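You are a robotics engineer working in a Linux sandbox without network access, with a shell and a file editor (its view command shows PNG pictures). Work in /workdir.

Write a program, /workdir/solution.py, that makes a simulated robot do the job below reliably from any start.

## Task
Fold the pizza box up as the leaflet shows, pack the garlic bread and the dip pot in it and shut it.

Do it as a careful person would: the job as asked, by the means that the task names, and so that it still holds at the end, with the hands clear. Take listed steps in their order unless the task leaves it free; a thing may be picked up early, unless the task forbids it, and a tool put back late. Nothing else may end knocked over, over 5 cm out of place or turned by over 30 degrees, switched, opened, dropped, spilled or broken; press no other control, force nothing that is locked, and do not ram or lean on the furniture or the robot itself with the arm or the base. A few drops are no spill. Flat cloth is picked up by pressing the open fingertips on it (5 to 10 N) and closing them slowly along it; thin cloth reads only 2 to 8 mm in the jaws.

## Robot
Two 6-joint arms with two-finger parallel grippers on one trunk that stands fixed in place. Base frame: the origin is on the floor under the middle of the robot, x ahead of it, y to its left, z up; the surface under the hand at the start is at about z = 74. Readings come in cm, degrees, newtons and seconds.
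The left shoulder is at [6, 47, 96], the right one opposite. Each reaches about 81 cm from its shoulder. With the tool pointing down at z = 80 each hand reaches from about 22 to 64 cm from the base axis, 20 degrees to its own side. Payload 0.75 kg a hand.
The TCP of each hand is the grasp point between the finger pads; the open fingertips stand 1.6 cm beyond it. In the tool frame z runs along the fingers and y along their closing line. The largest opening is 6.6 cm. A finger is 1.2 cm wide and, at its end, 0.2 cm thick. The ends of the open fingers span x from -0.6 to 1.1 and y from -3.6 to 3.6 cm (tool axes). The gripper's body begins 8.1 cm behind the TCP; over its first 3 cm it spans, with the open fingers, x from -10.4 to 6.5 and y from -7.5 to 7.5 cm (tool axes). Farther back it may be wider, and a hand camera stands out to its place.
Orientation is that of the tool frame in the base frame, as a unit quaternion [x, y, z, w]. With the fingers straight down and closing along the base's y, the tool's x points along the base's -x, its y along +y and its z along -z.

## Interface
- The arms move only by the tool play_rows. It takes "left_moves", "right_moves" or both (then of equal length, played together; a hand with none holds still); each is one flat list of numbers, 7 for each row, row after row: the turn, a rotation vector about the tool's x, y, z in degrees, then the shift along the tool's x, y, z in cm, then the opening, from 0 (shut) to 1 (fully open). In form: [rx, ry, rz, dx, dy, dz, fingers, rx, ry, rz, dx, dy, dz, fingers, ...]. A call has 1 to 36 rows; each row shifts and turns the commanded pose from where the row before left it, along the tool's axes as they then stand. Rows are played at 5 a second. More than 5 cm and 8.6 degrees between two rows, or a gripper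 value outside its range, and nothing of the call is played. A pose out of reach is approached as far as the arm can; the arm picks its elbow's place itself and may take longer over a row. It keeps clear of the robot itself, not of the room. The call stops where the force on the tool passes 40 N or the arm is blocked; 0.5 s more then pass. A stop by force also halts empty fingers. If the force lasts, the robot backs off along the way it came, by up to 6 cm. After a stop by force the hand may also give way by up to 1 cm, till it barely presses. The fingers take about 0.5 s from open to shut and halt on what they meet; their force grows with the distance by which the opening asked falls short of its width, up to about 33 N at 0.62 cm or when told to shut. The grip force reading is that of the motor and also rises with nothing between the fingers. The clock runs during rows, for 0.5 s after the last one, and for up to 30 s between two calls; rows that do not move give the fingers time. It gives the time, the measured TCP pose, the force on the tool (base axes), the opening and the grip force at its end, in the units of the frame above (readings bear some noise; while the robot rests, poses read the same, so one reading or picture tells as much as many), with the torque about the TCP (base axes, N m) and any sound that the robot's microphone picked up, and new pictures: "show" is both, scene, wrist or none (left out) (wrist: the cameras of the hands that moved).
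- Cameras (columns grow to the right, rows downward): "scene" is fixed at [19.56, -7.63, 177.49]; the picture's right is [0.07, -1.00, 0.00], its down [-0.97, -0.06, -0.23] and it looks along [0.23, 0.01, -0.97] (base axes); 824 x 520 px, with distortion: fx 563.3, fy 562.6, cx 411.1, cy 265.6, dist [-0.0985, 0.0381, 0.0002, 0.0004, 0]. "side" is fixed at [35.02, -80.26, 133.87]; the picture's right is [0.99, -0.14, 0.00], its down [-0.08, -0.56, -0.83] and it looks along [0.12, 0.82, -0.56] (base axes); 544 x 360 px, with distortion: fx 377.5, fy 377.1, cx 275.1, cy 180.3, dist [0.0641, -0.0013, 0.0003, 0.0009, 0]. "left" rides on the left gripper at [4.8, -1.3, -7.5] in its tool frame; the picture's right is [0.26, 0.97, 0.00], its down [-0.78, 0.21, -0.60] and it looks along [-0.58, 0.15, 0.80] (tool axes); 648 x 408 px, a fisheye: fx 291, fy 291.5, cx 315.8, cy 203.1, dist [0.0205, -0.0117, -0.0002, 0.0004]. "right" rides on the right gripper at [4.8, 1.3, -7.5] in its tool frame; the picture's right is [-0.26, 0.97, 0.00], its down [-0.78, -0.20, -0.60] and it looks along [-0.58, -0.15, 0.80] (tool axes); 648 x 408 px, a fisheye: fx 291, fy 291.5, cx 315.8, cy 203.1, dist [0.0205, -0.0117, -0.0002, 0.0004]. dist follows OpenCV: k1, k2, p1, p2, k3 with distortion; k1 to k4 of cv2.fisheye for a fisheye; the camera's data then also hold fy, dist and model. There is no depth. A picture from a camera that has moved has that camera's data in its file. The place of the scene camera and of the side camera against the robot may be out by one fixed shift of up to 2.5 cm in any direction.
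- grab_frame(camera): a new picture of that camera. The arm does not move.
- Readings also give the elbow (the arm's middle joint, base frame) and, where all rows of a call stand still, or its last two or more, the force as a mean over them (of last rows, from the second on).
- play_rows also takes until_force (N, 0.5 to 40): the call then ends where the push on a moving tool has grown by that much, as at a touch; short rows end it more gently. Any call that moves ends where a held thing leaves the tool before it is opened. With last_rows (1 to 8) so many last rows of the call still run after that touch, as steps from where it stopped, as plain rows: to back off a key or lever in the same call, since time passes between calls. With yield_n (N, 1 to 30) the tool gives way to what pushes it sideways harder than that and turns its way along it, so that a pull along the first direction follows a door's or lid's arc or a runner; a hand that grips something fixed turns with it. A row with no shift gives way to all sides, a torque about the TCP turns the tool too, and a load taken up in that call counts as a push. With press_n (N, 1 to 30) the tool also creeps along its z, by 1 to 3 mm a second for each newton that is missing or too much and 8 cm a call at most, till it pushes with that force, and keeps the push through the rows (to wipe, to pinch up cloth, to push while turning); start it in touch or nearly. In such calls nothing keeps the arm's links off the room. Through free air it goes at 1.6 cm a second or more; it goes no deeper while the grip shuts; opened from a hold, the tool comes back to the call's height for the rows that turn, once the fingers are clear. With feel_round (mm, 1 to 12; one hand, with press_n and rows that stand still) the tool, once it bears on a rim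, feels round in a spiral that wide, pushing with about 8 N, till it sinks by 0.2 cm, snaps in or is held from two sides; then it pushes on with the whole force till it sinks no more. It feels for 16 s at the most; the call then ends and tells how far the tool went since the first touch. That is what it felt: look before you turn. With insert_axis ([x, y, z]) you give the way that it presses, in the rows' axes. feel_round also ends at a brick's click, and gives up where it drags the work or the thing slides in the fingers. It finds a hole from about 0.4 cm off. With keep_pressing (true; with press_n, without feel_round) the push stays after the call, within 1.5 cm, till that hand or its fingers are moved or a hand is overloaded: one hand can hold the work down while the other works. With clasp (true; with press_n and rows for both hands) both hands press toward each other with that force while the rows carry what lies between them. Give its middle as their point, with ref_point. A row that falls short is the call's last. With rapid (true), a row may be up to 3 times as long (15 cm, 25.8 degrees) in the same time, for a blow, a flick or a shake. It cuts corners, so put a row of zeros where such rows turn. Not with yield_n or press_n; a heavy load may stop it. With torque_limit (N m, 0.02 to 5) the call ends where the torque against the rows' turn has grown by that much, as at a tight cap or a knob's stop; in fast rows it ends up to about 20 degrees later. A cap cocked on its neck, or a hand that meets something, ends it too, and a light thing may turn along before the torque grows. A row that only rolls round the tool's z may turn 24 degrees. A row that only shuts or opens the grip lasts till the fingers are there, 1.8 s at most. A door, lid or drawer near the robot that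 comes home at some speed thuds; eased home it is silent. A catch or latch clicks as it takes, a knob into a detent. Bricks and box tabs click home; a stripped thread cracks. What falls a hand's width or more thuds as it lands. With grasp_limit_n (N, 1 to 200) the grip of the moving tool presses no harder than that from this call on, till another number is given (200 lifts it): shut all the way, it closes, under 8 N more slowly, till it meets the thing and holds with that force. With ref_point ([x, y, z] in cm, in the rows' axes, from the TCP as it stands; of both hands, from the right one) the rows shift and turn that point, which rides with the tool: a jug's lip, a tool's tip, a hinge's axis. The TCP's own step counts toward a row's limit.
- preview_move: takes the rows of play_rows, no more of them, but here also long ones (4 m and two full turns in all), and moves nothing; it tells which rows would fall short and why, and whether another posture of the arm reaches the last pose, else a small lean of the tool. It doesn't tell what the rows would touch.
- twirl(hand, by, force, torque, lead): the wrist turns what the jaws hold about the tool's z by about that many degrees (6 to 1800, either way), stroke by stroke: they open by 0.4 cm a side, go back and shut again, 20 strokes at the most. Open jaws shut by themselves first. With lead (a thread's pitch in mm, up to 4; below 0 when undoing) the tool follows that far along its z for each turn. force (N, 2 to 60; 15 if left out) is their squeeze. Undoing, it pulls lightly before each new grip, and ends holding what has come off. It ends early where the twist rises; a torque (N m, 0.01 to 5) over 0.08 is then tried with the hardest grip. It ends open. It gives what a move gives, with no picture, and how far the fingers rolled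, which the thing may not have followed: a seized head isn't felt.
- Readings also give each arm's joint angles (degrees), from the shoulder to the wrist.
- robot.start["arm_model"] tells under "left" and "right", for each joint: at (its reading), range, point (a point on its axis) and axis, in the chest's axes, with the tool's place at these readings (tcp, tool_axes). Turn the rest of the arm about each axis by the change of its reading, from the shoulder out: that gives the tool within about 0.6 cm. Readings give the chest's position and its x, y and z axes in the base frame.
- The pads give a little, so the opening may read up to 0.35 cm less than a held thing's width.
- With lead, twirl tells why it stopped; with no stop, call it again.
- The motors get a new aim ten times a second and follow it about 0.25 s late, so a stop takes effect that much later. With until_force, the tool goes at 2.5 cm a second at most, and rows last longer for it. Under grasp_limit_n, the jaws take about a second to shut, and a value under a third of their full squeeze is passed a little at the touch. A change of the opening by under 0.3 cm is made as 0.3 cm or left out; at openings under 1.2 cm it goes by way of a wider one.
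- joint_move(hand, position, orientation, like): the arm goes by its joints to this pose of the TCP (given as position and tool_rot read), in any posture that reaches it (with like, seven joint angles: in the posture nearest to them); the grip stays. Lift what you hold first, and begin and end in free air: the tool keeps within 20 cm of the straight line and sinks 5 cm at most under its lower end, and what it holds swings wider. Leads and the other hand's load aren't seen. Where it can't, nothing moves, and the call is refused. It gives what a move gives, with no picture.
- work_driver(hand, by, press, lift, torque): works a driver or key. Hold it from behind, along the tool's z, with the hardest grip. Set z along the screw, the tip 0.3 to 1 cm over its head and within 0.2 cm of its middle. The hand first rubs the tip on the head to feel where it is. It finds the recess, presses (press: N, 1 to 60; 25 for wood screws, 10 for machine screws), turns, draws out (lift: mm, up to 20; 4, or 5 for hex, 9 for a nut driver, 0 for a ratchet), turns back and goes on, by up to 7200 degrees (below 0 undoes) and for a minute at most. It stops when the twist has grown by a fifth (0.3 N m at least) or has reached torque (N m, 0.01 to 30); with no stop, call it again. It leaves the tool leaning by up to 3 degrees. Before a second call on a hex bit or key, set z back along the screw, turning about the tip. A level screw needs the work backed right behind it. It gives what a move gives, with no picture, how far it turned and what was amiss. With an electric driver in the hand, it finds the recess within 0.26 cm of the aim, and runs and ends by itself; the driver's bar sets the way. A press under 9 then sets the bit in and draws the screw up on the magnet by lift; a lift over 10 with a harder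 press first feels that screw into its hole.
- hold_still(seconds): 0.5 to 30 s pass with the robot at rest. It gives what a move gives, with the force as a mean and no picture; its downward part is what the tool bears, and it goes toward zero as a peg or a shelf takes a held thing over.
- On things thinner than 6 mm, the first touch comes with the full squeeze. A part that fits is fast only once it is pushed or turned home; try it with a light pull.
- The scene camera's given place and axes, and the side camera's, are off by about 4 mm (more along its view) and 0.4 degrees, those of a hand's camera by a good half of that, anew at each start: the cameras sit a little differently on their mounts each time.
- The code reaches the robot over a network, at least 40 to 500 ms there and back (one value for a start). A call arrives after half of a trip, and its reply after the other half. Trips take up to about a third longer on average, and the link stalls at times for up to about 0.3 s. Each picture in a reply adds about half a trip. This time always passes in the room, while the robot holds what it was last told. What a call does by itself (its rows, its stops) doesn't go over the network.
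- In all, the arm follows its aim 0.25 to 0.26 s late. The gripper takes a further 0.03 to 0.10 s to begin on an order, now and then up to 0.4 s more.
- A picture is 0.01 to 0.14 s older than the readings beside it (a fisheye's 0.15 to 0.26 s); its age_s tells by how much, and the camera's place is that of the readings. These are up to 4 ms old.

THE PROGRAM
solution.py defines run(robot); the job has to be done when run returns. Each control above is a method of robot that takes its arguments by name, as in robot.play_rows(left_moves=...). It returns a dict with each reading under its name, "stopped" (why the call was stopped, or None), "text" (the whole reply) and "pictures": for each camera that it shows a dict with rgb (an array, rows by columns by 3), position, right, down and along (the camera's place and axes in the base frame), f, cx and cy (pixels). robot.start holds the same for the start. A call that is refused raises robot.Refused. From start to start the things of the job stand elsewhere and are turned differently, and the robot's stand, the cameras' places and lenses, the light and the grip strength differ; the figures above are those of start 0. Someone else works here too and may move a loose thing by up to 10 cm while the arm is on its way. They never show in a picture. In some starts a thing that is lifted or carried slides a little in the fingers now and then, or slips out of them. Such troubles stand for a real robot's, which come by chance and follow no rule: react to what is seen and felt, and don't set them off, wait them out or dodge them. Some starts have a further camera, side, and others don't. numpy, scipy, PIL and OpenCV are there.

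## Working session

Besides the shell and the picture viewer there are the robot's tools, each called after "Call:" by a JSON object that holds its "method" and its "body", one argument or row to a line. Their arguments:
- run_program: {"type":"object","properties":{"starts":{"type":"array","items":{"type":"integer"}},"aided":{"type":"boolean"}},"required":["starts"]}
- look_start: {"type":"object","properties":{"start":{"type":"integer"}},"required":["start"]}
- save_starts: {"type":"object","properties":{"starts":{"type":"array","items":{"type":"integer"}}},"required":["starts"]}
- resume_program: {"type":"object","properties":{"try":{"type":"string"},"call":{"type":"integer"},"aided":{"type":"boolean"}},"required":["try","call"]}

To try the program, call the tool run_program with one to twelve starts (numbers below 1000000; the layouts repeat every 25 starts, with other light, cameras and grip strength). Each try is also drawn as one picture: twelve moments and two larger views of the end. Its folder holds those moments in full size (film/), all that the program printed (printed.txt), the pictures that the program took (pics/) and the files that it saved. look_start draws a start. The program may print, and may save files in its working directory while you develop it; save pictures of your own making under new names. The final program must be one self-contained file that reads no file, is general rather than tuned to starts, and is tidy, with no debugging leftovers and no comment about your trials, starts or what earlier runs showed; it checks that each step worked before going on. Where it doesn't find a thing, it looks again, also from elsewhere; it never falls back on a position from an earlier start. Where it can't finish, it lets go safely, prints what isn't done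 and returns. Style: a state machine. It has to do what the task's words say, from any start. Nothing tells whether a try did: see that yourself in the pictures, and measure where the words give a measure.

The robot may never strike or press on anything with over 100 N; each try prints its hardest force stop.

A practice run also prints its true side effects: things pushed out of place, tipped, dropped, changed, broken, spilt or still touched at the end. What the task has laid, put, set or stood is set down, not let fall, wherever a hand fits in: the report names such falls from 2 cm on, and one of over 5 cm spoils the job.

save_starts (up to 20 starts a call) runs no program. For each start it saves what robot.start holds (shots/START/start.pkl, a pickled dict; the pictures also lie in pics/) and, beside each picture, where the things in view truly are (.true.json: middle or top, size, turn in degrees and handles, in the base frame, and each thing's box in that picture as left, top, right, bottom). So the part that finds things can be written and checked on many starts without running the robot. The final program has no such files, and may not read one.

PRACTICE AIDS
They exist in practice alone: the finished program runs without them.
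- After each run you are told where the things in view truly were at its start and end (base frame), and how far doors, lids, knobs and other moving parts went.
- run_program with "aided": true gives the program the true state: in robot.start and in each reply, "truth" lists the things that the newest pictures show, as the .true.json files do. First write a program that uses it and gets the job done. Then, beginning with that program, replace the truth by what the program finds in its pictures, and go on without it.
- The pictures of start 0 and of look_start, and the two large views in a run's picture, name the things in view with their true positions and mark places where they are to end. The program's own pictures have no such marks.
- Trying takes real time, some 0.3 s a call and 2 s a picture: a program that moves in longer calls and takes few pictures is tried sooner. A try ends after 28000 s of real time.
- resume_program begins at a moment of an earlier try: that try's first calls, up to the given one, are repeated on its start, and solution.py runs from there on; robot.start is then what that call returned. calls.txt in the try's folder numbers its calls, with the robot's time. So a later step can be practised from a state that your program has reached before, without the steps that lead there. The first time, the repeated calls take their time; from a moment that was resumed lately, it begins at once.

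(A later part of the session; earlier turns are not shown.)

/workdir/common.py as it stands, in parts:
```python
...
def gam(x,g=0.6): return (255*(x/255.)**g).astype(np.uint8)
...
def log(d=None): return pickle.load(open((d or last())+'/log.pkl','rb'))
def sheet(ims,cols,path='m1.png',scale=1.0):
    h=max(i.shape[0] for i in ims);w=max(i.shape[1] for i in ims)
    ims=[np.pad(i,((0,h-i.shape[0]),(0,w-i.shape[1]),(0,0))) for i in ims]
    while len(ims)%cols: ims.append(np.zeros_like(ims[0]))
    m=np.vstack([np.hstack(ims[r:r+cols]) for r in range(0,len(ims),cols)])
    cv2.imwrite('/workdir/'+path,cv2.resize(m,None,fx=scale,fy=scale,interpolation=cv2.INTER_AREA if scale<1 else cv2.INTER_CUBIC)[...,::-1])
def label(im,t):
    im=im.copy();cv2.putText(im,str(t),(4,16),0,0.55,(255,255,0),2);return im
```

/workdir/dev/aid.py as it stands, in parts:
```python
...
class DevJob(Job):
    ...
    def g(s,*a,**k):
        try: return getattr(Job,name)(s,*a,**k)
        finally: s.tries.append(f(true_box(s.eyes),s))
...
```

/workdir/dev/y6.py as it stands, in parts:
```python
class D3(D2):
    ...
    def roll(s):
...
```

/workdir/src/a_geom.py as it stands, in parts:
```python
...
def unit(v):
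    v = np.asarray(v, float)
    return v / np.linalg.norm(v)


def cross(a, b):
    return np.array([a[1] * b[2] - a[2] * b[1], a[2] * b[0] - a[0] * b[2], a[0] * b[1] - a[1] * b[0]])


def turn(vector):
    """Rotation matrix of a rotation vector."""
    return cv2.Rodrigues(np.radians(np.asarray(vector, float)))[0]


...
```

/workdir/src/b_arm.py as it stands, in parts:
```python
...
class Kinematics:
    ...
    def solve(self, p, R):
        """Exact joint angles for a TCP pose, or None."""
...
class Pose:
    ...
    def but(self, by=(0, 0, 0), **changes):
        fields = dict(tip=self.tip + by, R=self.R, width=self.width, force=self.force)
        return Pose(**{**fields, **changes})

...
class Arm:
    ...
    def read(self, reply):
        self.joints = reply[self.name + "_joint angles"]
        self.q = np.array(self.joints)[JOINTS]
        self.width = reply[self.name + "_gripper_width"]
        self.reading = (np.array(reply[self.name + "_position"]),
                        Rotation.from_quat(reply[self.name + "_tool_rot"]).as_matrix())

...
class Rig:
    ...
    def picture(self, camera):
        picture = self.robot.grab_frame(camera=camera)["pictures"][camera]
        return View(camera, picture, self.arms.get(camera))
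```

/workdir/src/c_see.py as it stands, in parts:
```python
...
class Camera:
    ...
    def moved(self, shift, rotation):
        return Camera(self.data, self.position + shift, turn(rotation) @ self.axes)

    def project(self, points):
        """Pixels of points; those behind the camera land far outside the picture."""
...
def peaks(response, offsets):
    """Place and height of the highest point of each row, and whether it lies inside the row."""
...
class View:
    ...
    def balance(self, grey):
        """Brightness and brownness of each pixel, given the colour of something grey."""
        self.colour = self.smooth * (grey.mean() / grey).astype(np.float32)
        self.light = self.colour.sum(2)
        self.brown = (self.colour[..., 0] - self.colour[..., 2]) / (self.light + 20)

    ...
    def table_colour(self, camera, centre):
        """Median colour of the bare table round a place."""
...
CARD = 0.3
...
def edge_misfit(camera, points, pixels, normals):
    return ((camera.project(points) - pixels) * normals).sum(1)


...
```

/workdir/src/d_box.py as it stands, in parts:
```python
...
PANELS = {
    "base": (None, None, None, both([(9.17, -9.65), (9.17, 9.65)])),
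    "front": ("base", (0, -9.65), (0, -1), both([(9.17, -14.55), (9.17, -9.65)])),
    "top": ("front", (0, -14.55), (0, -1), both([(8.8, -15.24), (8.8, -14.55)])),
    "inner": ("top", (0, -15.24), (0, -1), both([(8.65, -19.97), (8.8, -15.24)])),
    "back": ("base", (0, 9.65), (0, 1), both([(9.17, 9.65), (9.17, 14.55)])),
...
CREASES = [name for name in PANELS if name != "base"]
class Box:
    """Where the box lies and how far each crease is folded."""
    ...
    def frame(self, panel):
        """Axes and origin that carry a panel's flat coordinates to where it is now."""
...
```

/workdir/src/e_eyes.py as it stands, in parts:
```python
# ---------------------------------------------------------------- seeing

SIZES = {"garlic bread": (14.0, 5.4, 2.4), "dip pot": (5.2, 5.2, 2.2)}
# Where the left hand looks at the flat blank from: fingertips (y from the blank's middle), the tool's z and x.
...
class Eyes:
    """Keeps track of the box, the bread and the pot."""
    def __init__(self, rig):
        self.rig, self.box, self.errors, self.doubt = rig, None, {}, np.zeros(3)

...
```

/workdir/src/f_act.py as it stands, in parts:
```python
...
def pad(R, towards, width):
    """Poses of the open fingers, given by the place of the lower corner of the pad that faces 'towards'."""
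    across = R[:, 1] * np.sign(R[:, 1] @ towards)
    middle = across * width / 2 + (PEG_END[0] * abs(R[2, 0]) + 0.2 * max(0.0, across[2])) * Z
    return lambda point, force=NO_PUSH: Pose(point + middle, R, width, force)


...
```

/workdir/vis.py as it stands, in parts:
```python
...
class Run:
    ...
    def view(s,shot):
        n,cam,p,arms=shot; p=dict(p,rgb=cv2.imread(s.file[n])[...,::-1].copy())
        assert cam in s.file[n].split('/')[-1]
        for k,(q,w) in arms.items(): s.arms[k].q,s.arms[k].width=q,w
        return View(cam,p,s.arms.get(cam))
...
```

View /workdir/m1.png

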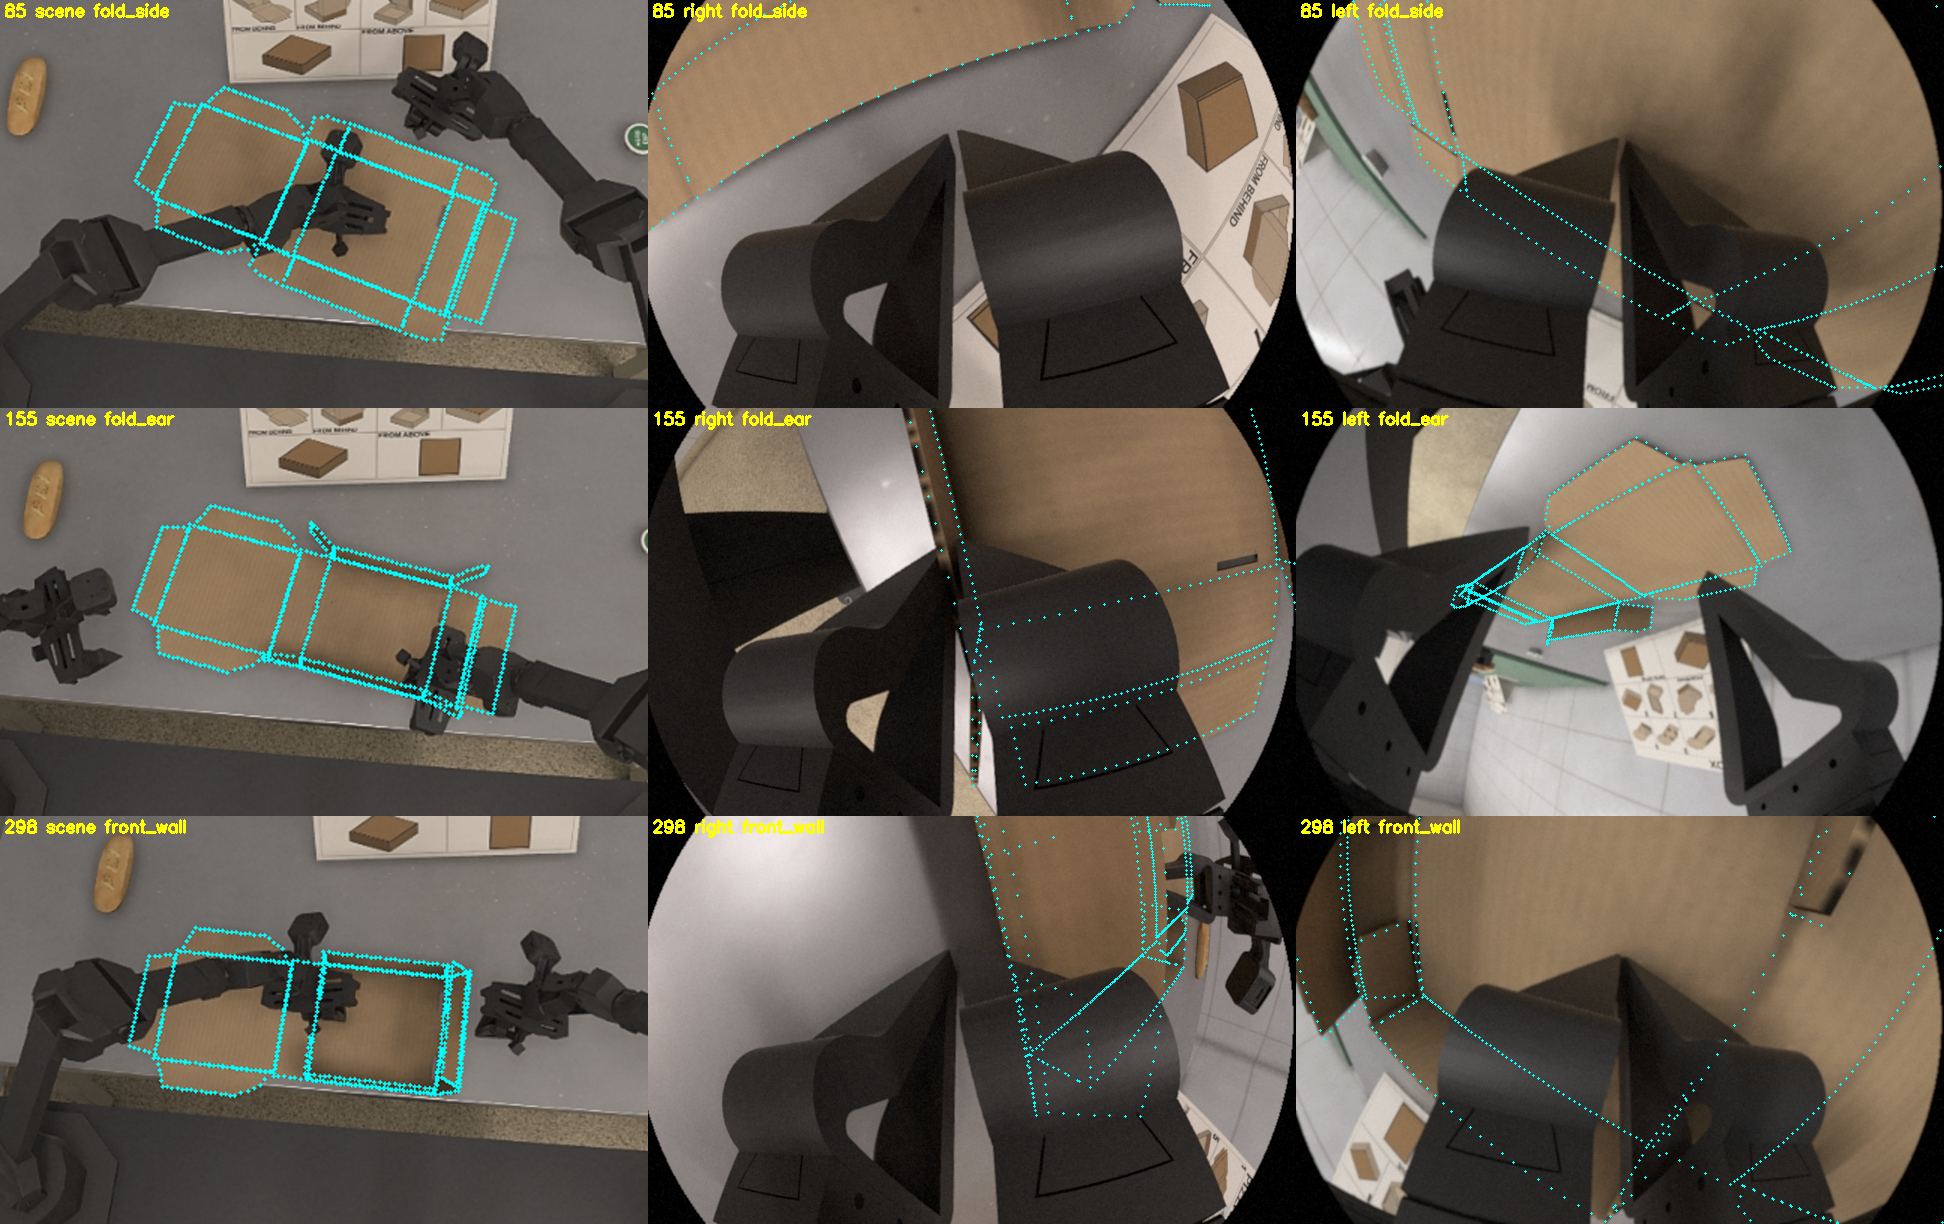

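```bash
cd /workdir && python3 - <<'E'
p='src/e_eyes.py'; s=open(p).read()
head='''# ---------------------------------------------------------------- following the box in the pictures

def panel_edges(spacing=0.8):
    """Points round all panels: the panel, place, tangent and outward way of each, and whether it is on the panel's crease."""
    def on_crease(point, name):
        _, crease, way, outline = PANELS[name]
        low, high = np.min(outline, 0) - 0.1, np.max(outline, 0) + 0.1
        return abs((point - crease) @ way) < 0.1 and np.all((point > low) & (point < high))

    rows = []
    for index, (name, (parent, _, _, outline)) in enumerate(PANELS.items()):
        outline = np.array(outline, float)
        for a, b in zip(outline, np.roll(outline, -1, 0)):
            count = max(1, round(np.linalg.norm(b - a) / spacing))
            tangent = np.array([*(b - a) / count, 0])
            for point in a + np.outer(np.arange(count) + 0.5, tangent[:2]):
                shared = any(on_crease(point, child) for child in CREASES if PANELS[child][0] == name)
                rows.append((index, [*point, 0], tangent, unit(cross(tangent, Z)), bool(parent) and on_crease(point, name), shared))
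    return [np.array(column) for column in zip(*rows)]


EDGE_PANEL, EDGE_POINT, EDGE_TANGENT, EDGE_OUT, EDGE_CREASE, EDGE_SHARED = panel_edges()
PANEL_STARTS = np.flatnonzero(np.diff(EDGE_PANEL)) + 1
PANEL_LOW, PANEL_HIGH = (np.array([f(panel[3], 0) for panel in PANELS.values()]) for f in (np.min, np.max))
PROFILE = np.arange(-6.0, 7.0)


class Solid:
    """The panels and edges of a box in the base frame."""

    def __init__(self, box):
        self.R, self.t = (np.array(part) for part in zip(*(box.frame(name) for name in PANELS)))
        R = self.R[EDGE_PANEL]
        self.points, self.tangents, self.outs = (np.einsum("nij,nj->ni", R, v) for v in (EDGE_POINT, EDGE_TANGENT, EDGE_OUT))
        self.points += self.t[EDGE_PANEL]
        self.normals = R[:, :, 2]
        folded = np.array([abs(box.angles.get(name, 0)) > 25 for name in PANELS])
        self.sharp = ~EDGE_SHARED & (~EDGE_CREASE | folded[EDGE_PANEL])

    def hides(self, eye, points, owners=None):
        """Which points lie behind a panel other than their own."""
        start = np.einsum("pj,pjk->pk", eye - self.t, self.R)[:, None]
        rays = (points - eye) @ self.R
        share = -start[..., 2] / (rays[..., 2] + 1e-12)
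        hits = start[..., :2] + share[..., None] * rays[..., :2]
        inside = ((hits > PANEL_LOW[:, None]) & (hits < PANEL_HIGH[:, None])).all(2)
        inside &= (share > 0) & (np.abs(rays[..., 2]) * (1 - share) > 0.05)
        if owners is not None:
            inside[owners, np.arange(len(points))] = False
        return inside.any(0)


def remap(layer, pixels):
    pixels = pixels.astype(np.float32)
    return cv2.remap(layer, pixels[..., 0], pixels[..., 1], cv2.INTER_LINEAR)


class Sight:
    """A view made ready for comparing with a box: what is card, what is not, and what the robot hides."""

    def __init__(self, view, error, grey):
        view.balance(grey)
        self.view, self.camera = view, view.camera(error)
        own = self.fingers(view, error) if view.arm else np.zeros(view.light.shape, bool)
        brown = (view.brown > 0.14) & ~own
        self.level = np.percentile(view.light[brown if brown.sum() > 2000 else ~own], 70)
        light = view.light / self.level
        dark = own | (light < 0.13) | ((light < 0.45) & (view.brown < 0.08))
        self.clear = 1 - cv2.dilate(cv2.morphologyEx(dark.astype(np.uint8), cv2.MORPH_OPEN, np.ones((4, 4))), np.ones((4, 4))).astype(np.float32)
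        self.layers = np.dstack([np.log(light + 0.1), view.brown, self.clear]).astype(np.float32)
        self.card = cv2.resize(np.clip((view.brown - 0.1) / 0.04, -1, 1) * self.clear, None, fx=0.5, fy=0.5, interpolation=cv2.INTER_AREA)
        self.weight = 0.4 if view.arm else 1.0

    @staticmethod
    def fingers(view, error):
        """Where a hand camera sees its own fingers."""
        mask = np.zeros(view.light.shape, np.uint8)
        sections = ((1.85, -0.35, 1.05, 0.35), (-1.5, -1.7, 1.85, 1.7), (-3.0, -2.4, 3.0, 3.3), (-7.2, -4.0, 3.8, 4.4))
        for side, (a, b) in itertools.product((1, -1), zip(sections, sections[1:])):
            corners = np.array([(x, side * (view.width / 2 + y), z) for z, low, high, thick in (a, b)
                                for x in (low, high) for y in (-0.12, thick)])
            points = corners[:, None] + np.linspace(0, 1, 5)[:, None, None, None] * (corners - corners[:, None])
            pixels = view.mount.moved(error[:3], error[3:6]).project(points.reshape(-1, 3))
            cv2.fillConvexPoly(mask, cv2.convexHull(np.round(pixels).astype(np.int32)), 1)
        return mask > 0

    def silhouette(self, solid, camera):
        mask = np.zeros(self.card.shape, np.uint8)
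        pixels = np.round(np.clip(camera.project(solid.points), -2000, 2000) * 8 - 4).astype(np.int32)
        for outline in np.split(pixels, PANEL_STARTS):
            cv2.fillPoly(mask, [outline], 1, shift=4)
        return mask

    def overlap(self, mask):
        """How much more card than other things the outline holds."""
        return 4 * self.weight ** 2 * cv2.mean(self.card, mask)[0] * cv2.countNonZero(mask)

    def edges(self, solid, camera, mask, slack, chosen=True):
        """The visible edge points, and the steps in the picture across them.

        Gives their numbers, faces, pixels, normals and lengths, the step between samples, and the steps' heights."""
        index = np.flatnonzero(solid.sharp & chosen)
        sight = camera.position - solid.points[index]
        face = np.sign((sight * solid.normals[index]).sum(1)) * CARD / 2
        rim = (sight * solid.outs[index]).sum(1) > 0
        outer = np.r_[~rim, np.ones(rim.sum(), bool)]
        index, face = np.r_[index, index[rim]], np.r_[face, -face[rim]]
        points = solid.points[index] + face[:, None] * solid.normals[index]
        at = camera.project(points)
        keep = (remap(self.clear, at[None])[0] > 0.99) & ~solid.hides(camera.position, points, EDGE_PANEL[index])
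        if not keep.any():
            return None
        index, face, points, at, outer = index[keep], face[keep], points[keep], at[keep], outer[keep]
        run = camera.project(points + 0.1 * solid.tangents[index]) - at
        length = np.linalg.norm(run, axis=1) + 1e-9
        normal = np.c_[run[:, 1], -run[:, 0]] / length[:, None] * -np.sign(np.where(outer & (np.abs(face) > 0), 1, 1))[:, None]
        normal *= np.where(((camera.project(points + 0.05 * solid.outs[index]) - at) * normal).sum(1) < 0, -1, 1)[:, None]
        scale = camera.data["f"] / np.linalg.norm(points - camera.position, axis=1)
        pace = np.clip((0.8 + slack * scale) / 3, 0.6, 3.0)
        outer &= remap(mask, ((at + (3 + 0.4 * scale)[:, None] * normal) / 2)[None])[0] == 0
        line = remap(self.layers, at[:, None] + (pace[:, None] * PROFILE)[..., None] * normal[:, None])
        step = line[:, :-4] - line[:, 4:]
        shade = np.abs(step[..., 0]) / 0.3
        height = np.where(outer[:, None], np.maximum(step[..., 1] / 0.09, np.minimum(0.4, shade)), shade)
        height *= np.minimum(line[:, :-4, 2], line[:, 4:, 2]) > 0.99
        return index, face, at, normal, np.minimum(10 * length * self.weight, 5), pace, height

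    def score(self, solid, slack, chosen=True):
        mask = self.silhouette(solid, self.camera)
        score = AREA_WEIGHT * self.overlap(mask)
        found = self.edges(solid, self.camera, mask, slack, chosen) if slack else None
        if found:
            *_, length, _, height = found
            score += length @ ((np.minimum(height, 1) * (1 - (PROFILE[2:-2] / 5.5) ** 2)).max(1) - 0.35)
        return score

    def matches(self, solid, camera, slack):
        """Edge points in their panels' coordinates, with the pixels, normals and weights of the edges found at them."""
        found = self.edges(solid, camera, self.silhouette(solid, camera), slack)
        if not found:
            return None
        index, face, at, normal, length, pace, height = found
        offset, top, inside = peaks(height * (1 - 0.5 * (PROFILE[2:-2] / 5.5) ** 2), PROFILE[2:-2])
        good = inside & (top > 0.3)
        weight = np.sqrt(length / 5 * np.minimum(top, 1) * np.where(EDGE_CREASE[index], 0.4, 1)) / np.maximum(1, 1.2 * pace)
        return (EDGE_PANEL[index][good], (EDGE_POINT[index] + np.outer(face, Z))[good],
                (at + (offset * pace)[:, None] * normal)[good], normal[good], weight[good])


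AREA_WEIGHT = 0.12


def below(crease):
    """The numbers of the panels that move with a crease."""
    names = [crease]
    for name in CREASES:
        if PANELS[name][0] in names:
            names.append(name)
    return [list(PANELS).index(name) for name in names]


def search_place(sights, box, step):
    """Shift and turn the box till its outline holds most card."""
    def score(place):
        solid = Solid(Box(place, box.angles))
        return sum(sight.score(solid, 0) for sight in sights)

    place, best = box.place, score(box.place)
    while step > 0.1:
        swing = np.r_[turn(Z * place[2])[:2, 0] * 8 * np.radians(3), 3]
        trials = [place + sign * step * way for way in (X, Y, swing) for sign in (1, -1)]
        scores = [score(trial) for trial in trials]
        if max(scores) > best:
            place, best = trials[np.argmax(scores)], max(scores)
        else:
            step /= 2
    return Box(place, box.angles)


def search_angles(sights, box, ranges):
    """Try each crease through its range, also with the next panel keeping its direction."""
    ways = [{name: 1} for name in CREASES if name in ranges]
    ways += [{PANELS[name][0]: 1, name: -1} for name in CREASES if name in ranges and PANELS[name][0] in ranges and "ear" not in name]
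    for _ in range(3):
        before = box
        for way in ways:
            first = next(iter(way))
            chosen = np.isin(EDGE_PANEL, below(first))
            pace = 2.0 if first in ("back", "lid") else 3.5
            trials = []
            for change in np.arange(-50, 51) * pace:
                angles = {name: box.angles[name] + change * share for name, share in way.items()}
                if all(ranges[name][0] - pace / 2 <= a <= ranges[name][1] + pace / 2 for name, a in angles.items()):
                    trials.append(box.but(**angles))
            box = max(trials, key=lambda trial: (lambda solid: sum(sight.score(solid, 0.25, chosen) for sight in sights))(Solid(trial)))
        if len(ways) == 1 or box.angles == before.angles:
            break
    return box


def refine(sights, box, spread):
    """Fit the place and all creases to the edges; the hand cameras may be off by a little."""
    start = np.r_[box.place, [box.angles[name] for name in CREASES]]
    size = len(start)
    prior = np.r_[1, 1, 2, [spread[name] for name in CREASES], np.concatenate([[0.1] * 3 + [0.25] * 3 if s.view.arm else [0.04] * 3 + [0.02] * 3 for s in sights])]
    x = np.zeros(len(prior))

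    def boxed(x):
        return Box(start[:3] + x[:3], dict(zip(CREASES, start[3:] + x[3:size])))

    def camera(i, x):
        return sights[i].camera.moved(*x[size + 6 * i:size + 6 * i + 6].reshape(2, 3))

    for slack in (0.4, 0.3, 0.2, 0.15):
        solid = Solid(boxed(x))
        found = {i: m for i, sight in enumerate(sights) if (m := sight.matches(solid, camera(i, x), slack))}

        def misfit(x):
            box = boxed(x)
            R, t = (np.array(part) for part in zip(*(box.frame(name) for name in PANELS)))
            return np.concatenate([[]] + [weight * edge_misfit(camera(i, x), np.einsum("nij,nj->ni", R[panel], local) + t[panel], pixels, normals)
                                          for i, (panel, local, pixels, normals, weight) in found.items()])

        error = misfit(x)
        J = np.stack([misfit(x + 0.01 * way) - error for way in np.eye(len(x))], 1) / 0.01
        step = np.zeros(len(x))
        for _ in range(4):
            trust = 0.25 / (1 + ((error + J @ step) / (3 * slack)) ** 2)
            normal = (J.T * trust) @ J + np.diag(prior ** -2.0)
            step = -np.linalg.solve(normal, (J.T * trust) @ error + x / prior ** 2)
        x = x + step
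    return boxed(x), np.sqrt(np.diag(np.linalg.inv(normal)))[:size]


'''
s=s.replace('# ---------------------------------------------------------------- seeing\n\n',head+'# ---------------------------------------------------------------- seeing\n\n')
s=s.replace('self.rig, self.box, self.errors, self.doubt = rig, None, {}, np.zeros(3)','self.rig, self.box, self.errors, self.greys, self.doubt = rig, None, {}, {}, np.zeros(3)')
s+='''
    def sights(self, names=None):
        views = [self.rig.picture(name) for name in names or self.rig.cameras]
        return [Sight(view, self.errors[view.name], self.greys[view.name]) for view in views]

    def look(self, ranges):
        """Find the box anew. The creases named may stand anywhere within their ranges, the others about as before."""
        sights = self.sights()
        box = self.box.but(**{name: np.clip(self.box.angles[name], *span) for name, span in ranges.items()})
        box = search_place([sight for sight in sights if not sight.view.arm], box, max(1.0, self.doubt[:2].max()))
        box = search_angles(sights, box, ranges)
        self.box, self.spread = refine(sights, box, {name: 6 if name in ranges else 1.5 for name in CREASES})
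        self.doubt = np.zeros(3)
        return self.box
'''
open(p,'w').write(s)
E
cat >> vis.py <<'E'
class Off(Eyes):
    def __init__(s,run):
        Eyes.__init__(s,None); s.run=run; L=run.looks[0]; g={}
        for v in run.views(L): g.setdefault(v.name,[]).append((lambda c:c/c.mean())(v.table_colour(v.given,L['place'] if v.arm else (42,0))))
        s.greys={k:np.median(x,0) for k,x in g.items()}; s.errors=L['errors']; s.skip=()
    def sights(s,names=None): return [Sight(v,s.errors[v.name],s.greys[v.name]) for v in s.run.views(s.L) if v.name not in s.skip and (not names or v.name in names)]
    def do(s,L,prior=None):
        s.L=L; s.box=prior or Box(*L['prior']); s.doubt=L['doubt']; return s.look(L['ranges'])
def short(k): return ''.join(w[0] for w in k.split()) if ' ' in k else k
E
cat > o14.py <<'E'
exec(open('vis.py').read())
r=Run(sys.argv[1]); e=Off(r); ims=[]
for n in sys.argv[2].split(','):
    e.L=r.at(int(n)); box=Box(*e.L['true']); so=Solid(box)
    for s in e.sights():
        if s.view.name=='side': continue
        im=gam(s.view.rgb,.8).copy(); c=cv2.resize(s.card,im.shape[1::-1]); im[s.clear<.5]=im[s.clear<.5]//2+np.array([60,0,60],np.uint8)
        f=s.edges(so,s.camera,s.silhouette(so,s.camera),.2)
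        if f:
            for p,h in zip(f[2],f[6].max(1)): cv2.circle(im,tuple(np.round(p).astype(int)),1,(0,255,0) if h>.7 else (255,255,0) if h>.35 else (255,0,0),-1)
        if s.view.name=='scene':
            c=s.camera.project(box.at(0,8)).astype(int); im=np.pad(im,((200,200),(200,200),(0,0)))[c[1]+200-136:c[1]+200+136,c[0]+200-216:c[0]+200+216]; im=cv2.resize(im,None,fx=1.5,fy=1.5,interpolation=cv2.INTER_CUBIC)
        ims.append(label(im,f"{e.L['n']} {s.view.name} {e.L['where']}"))
sheet(ims,3)
E
python3 o14.py 109_start9 167,326,374
```

```text
(no output)
```

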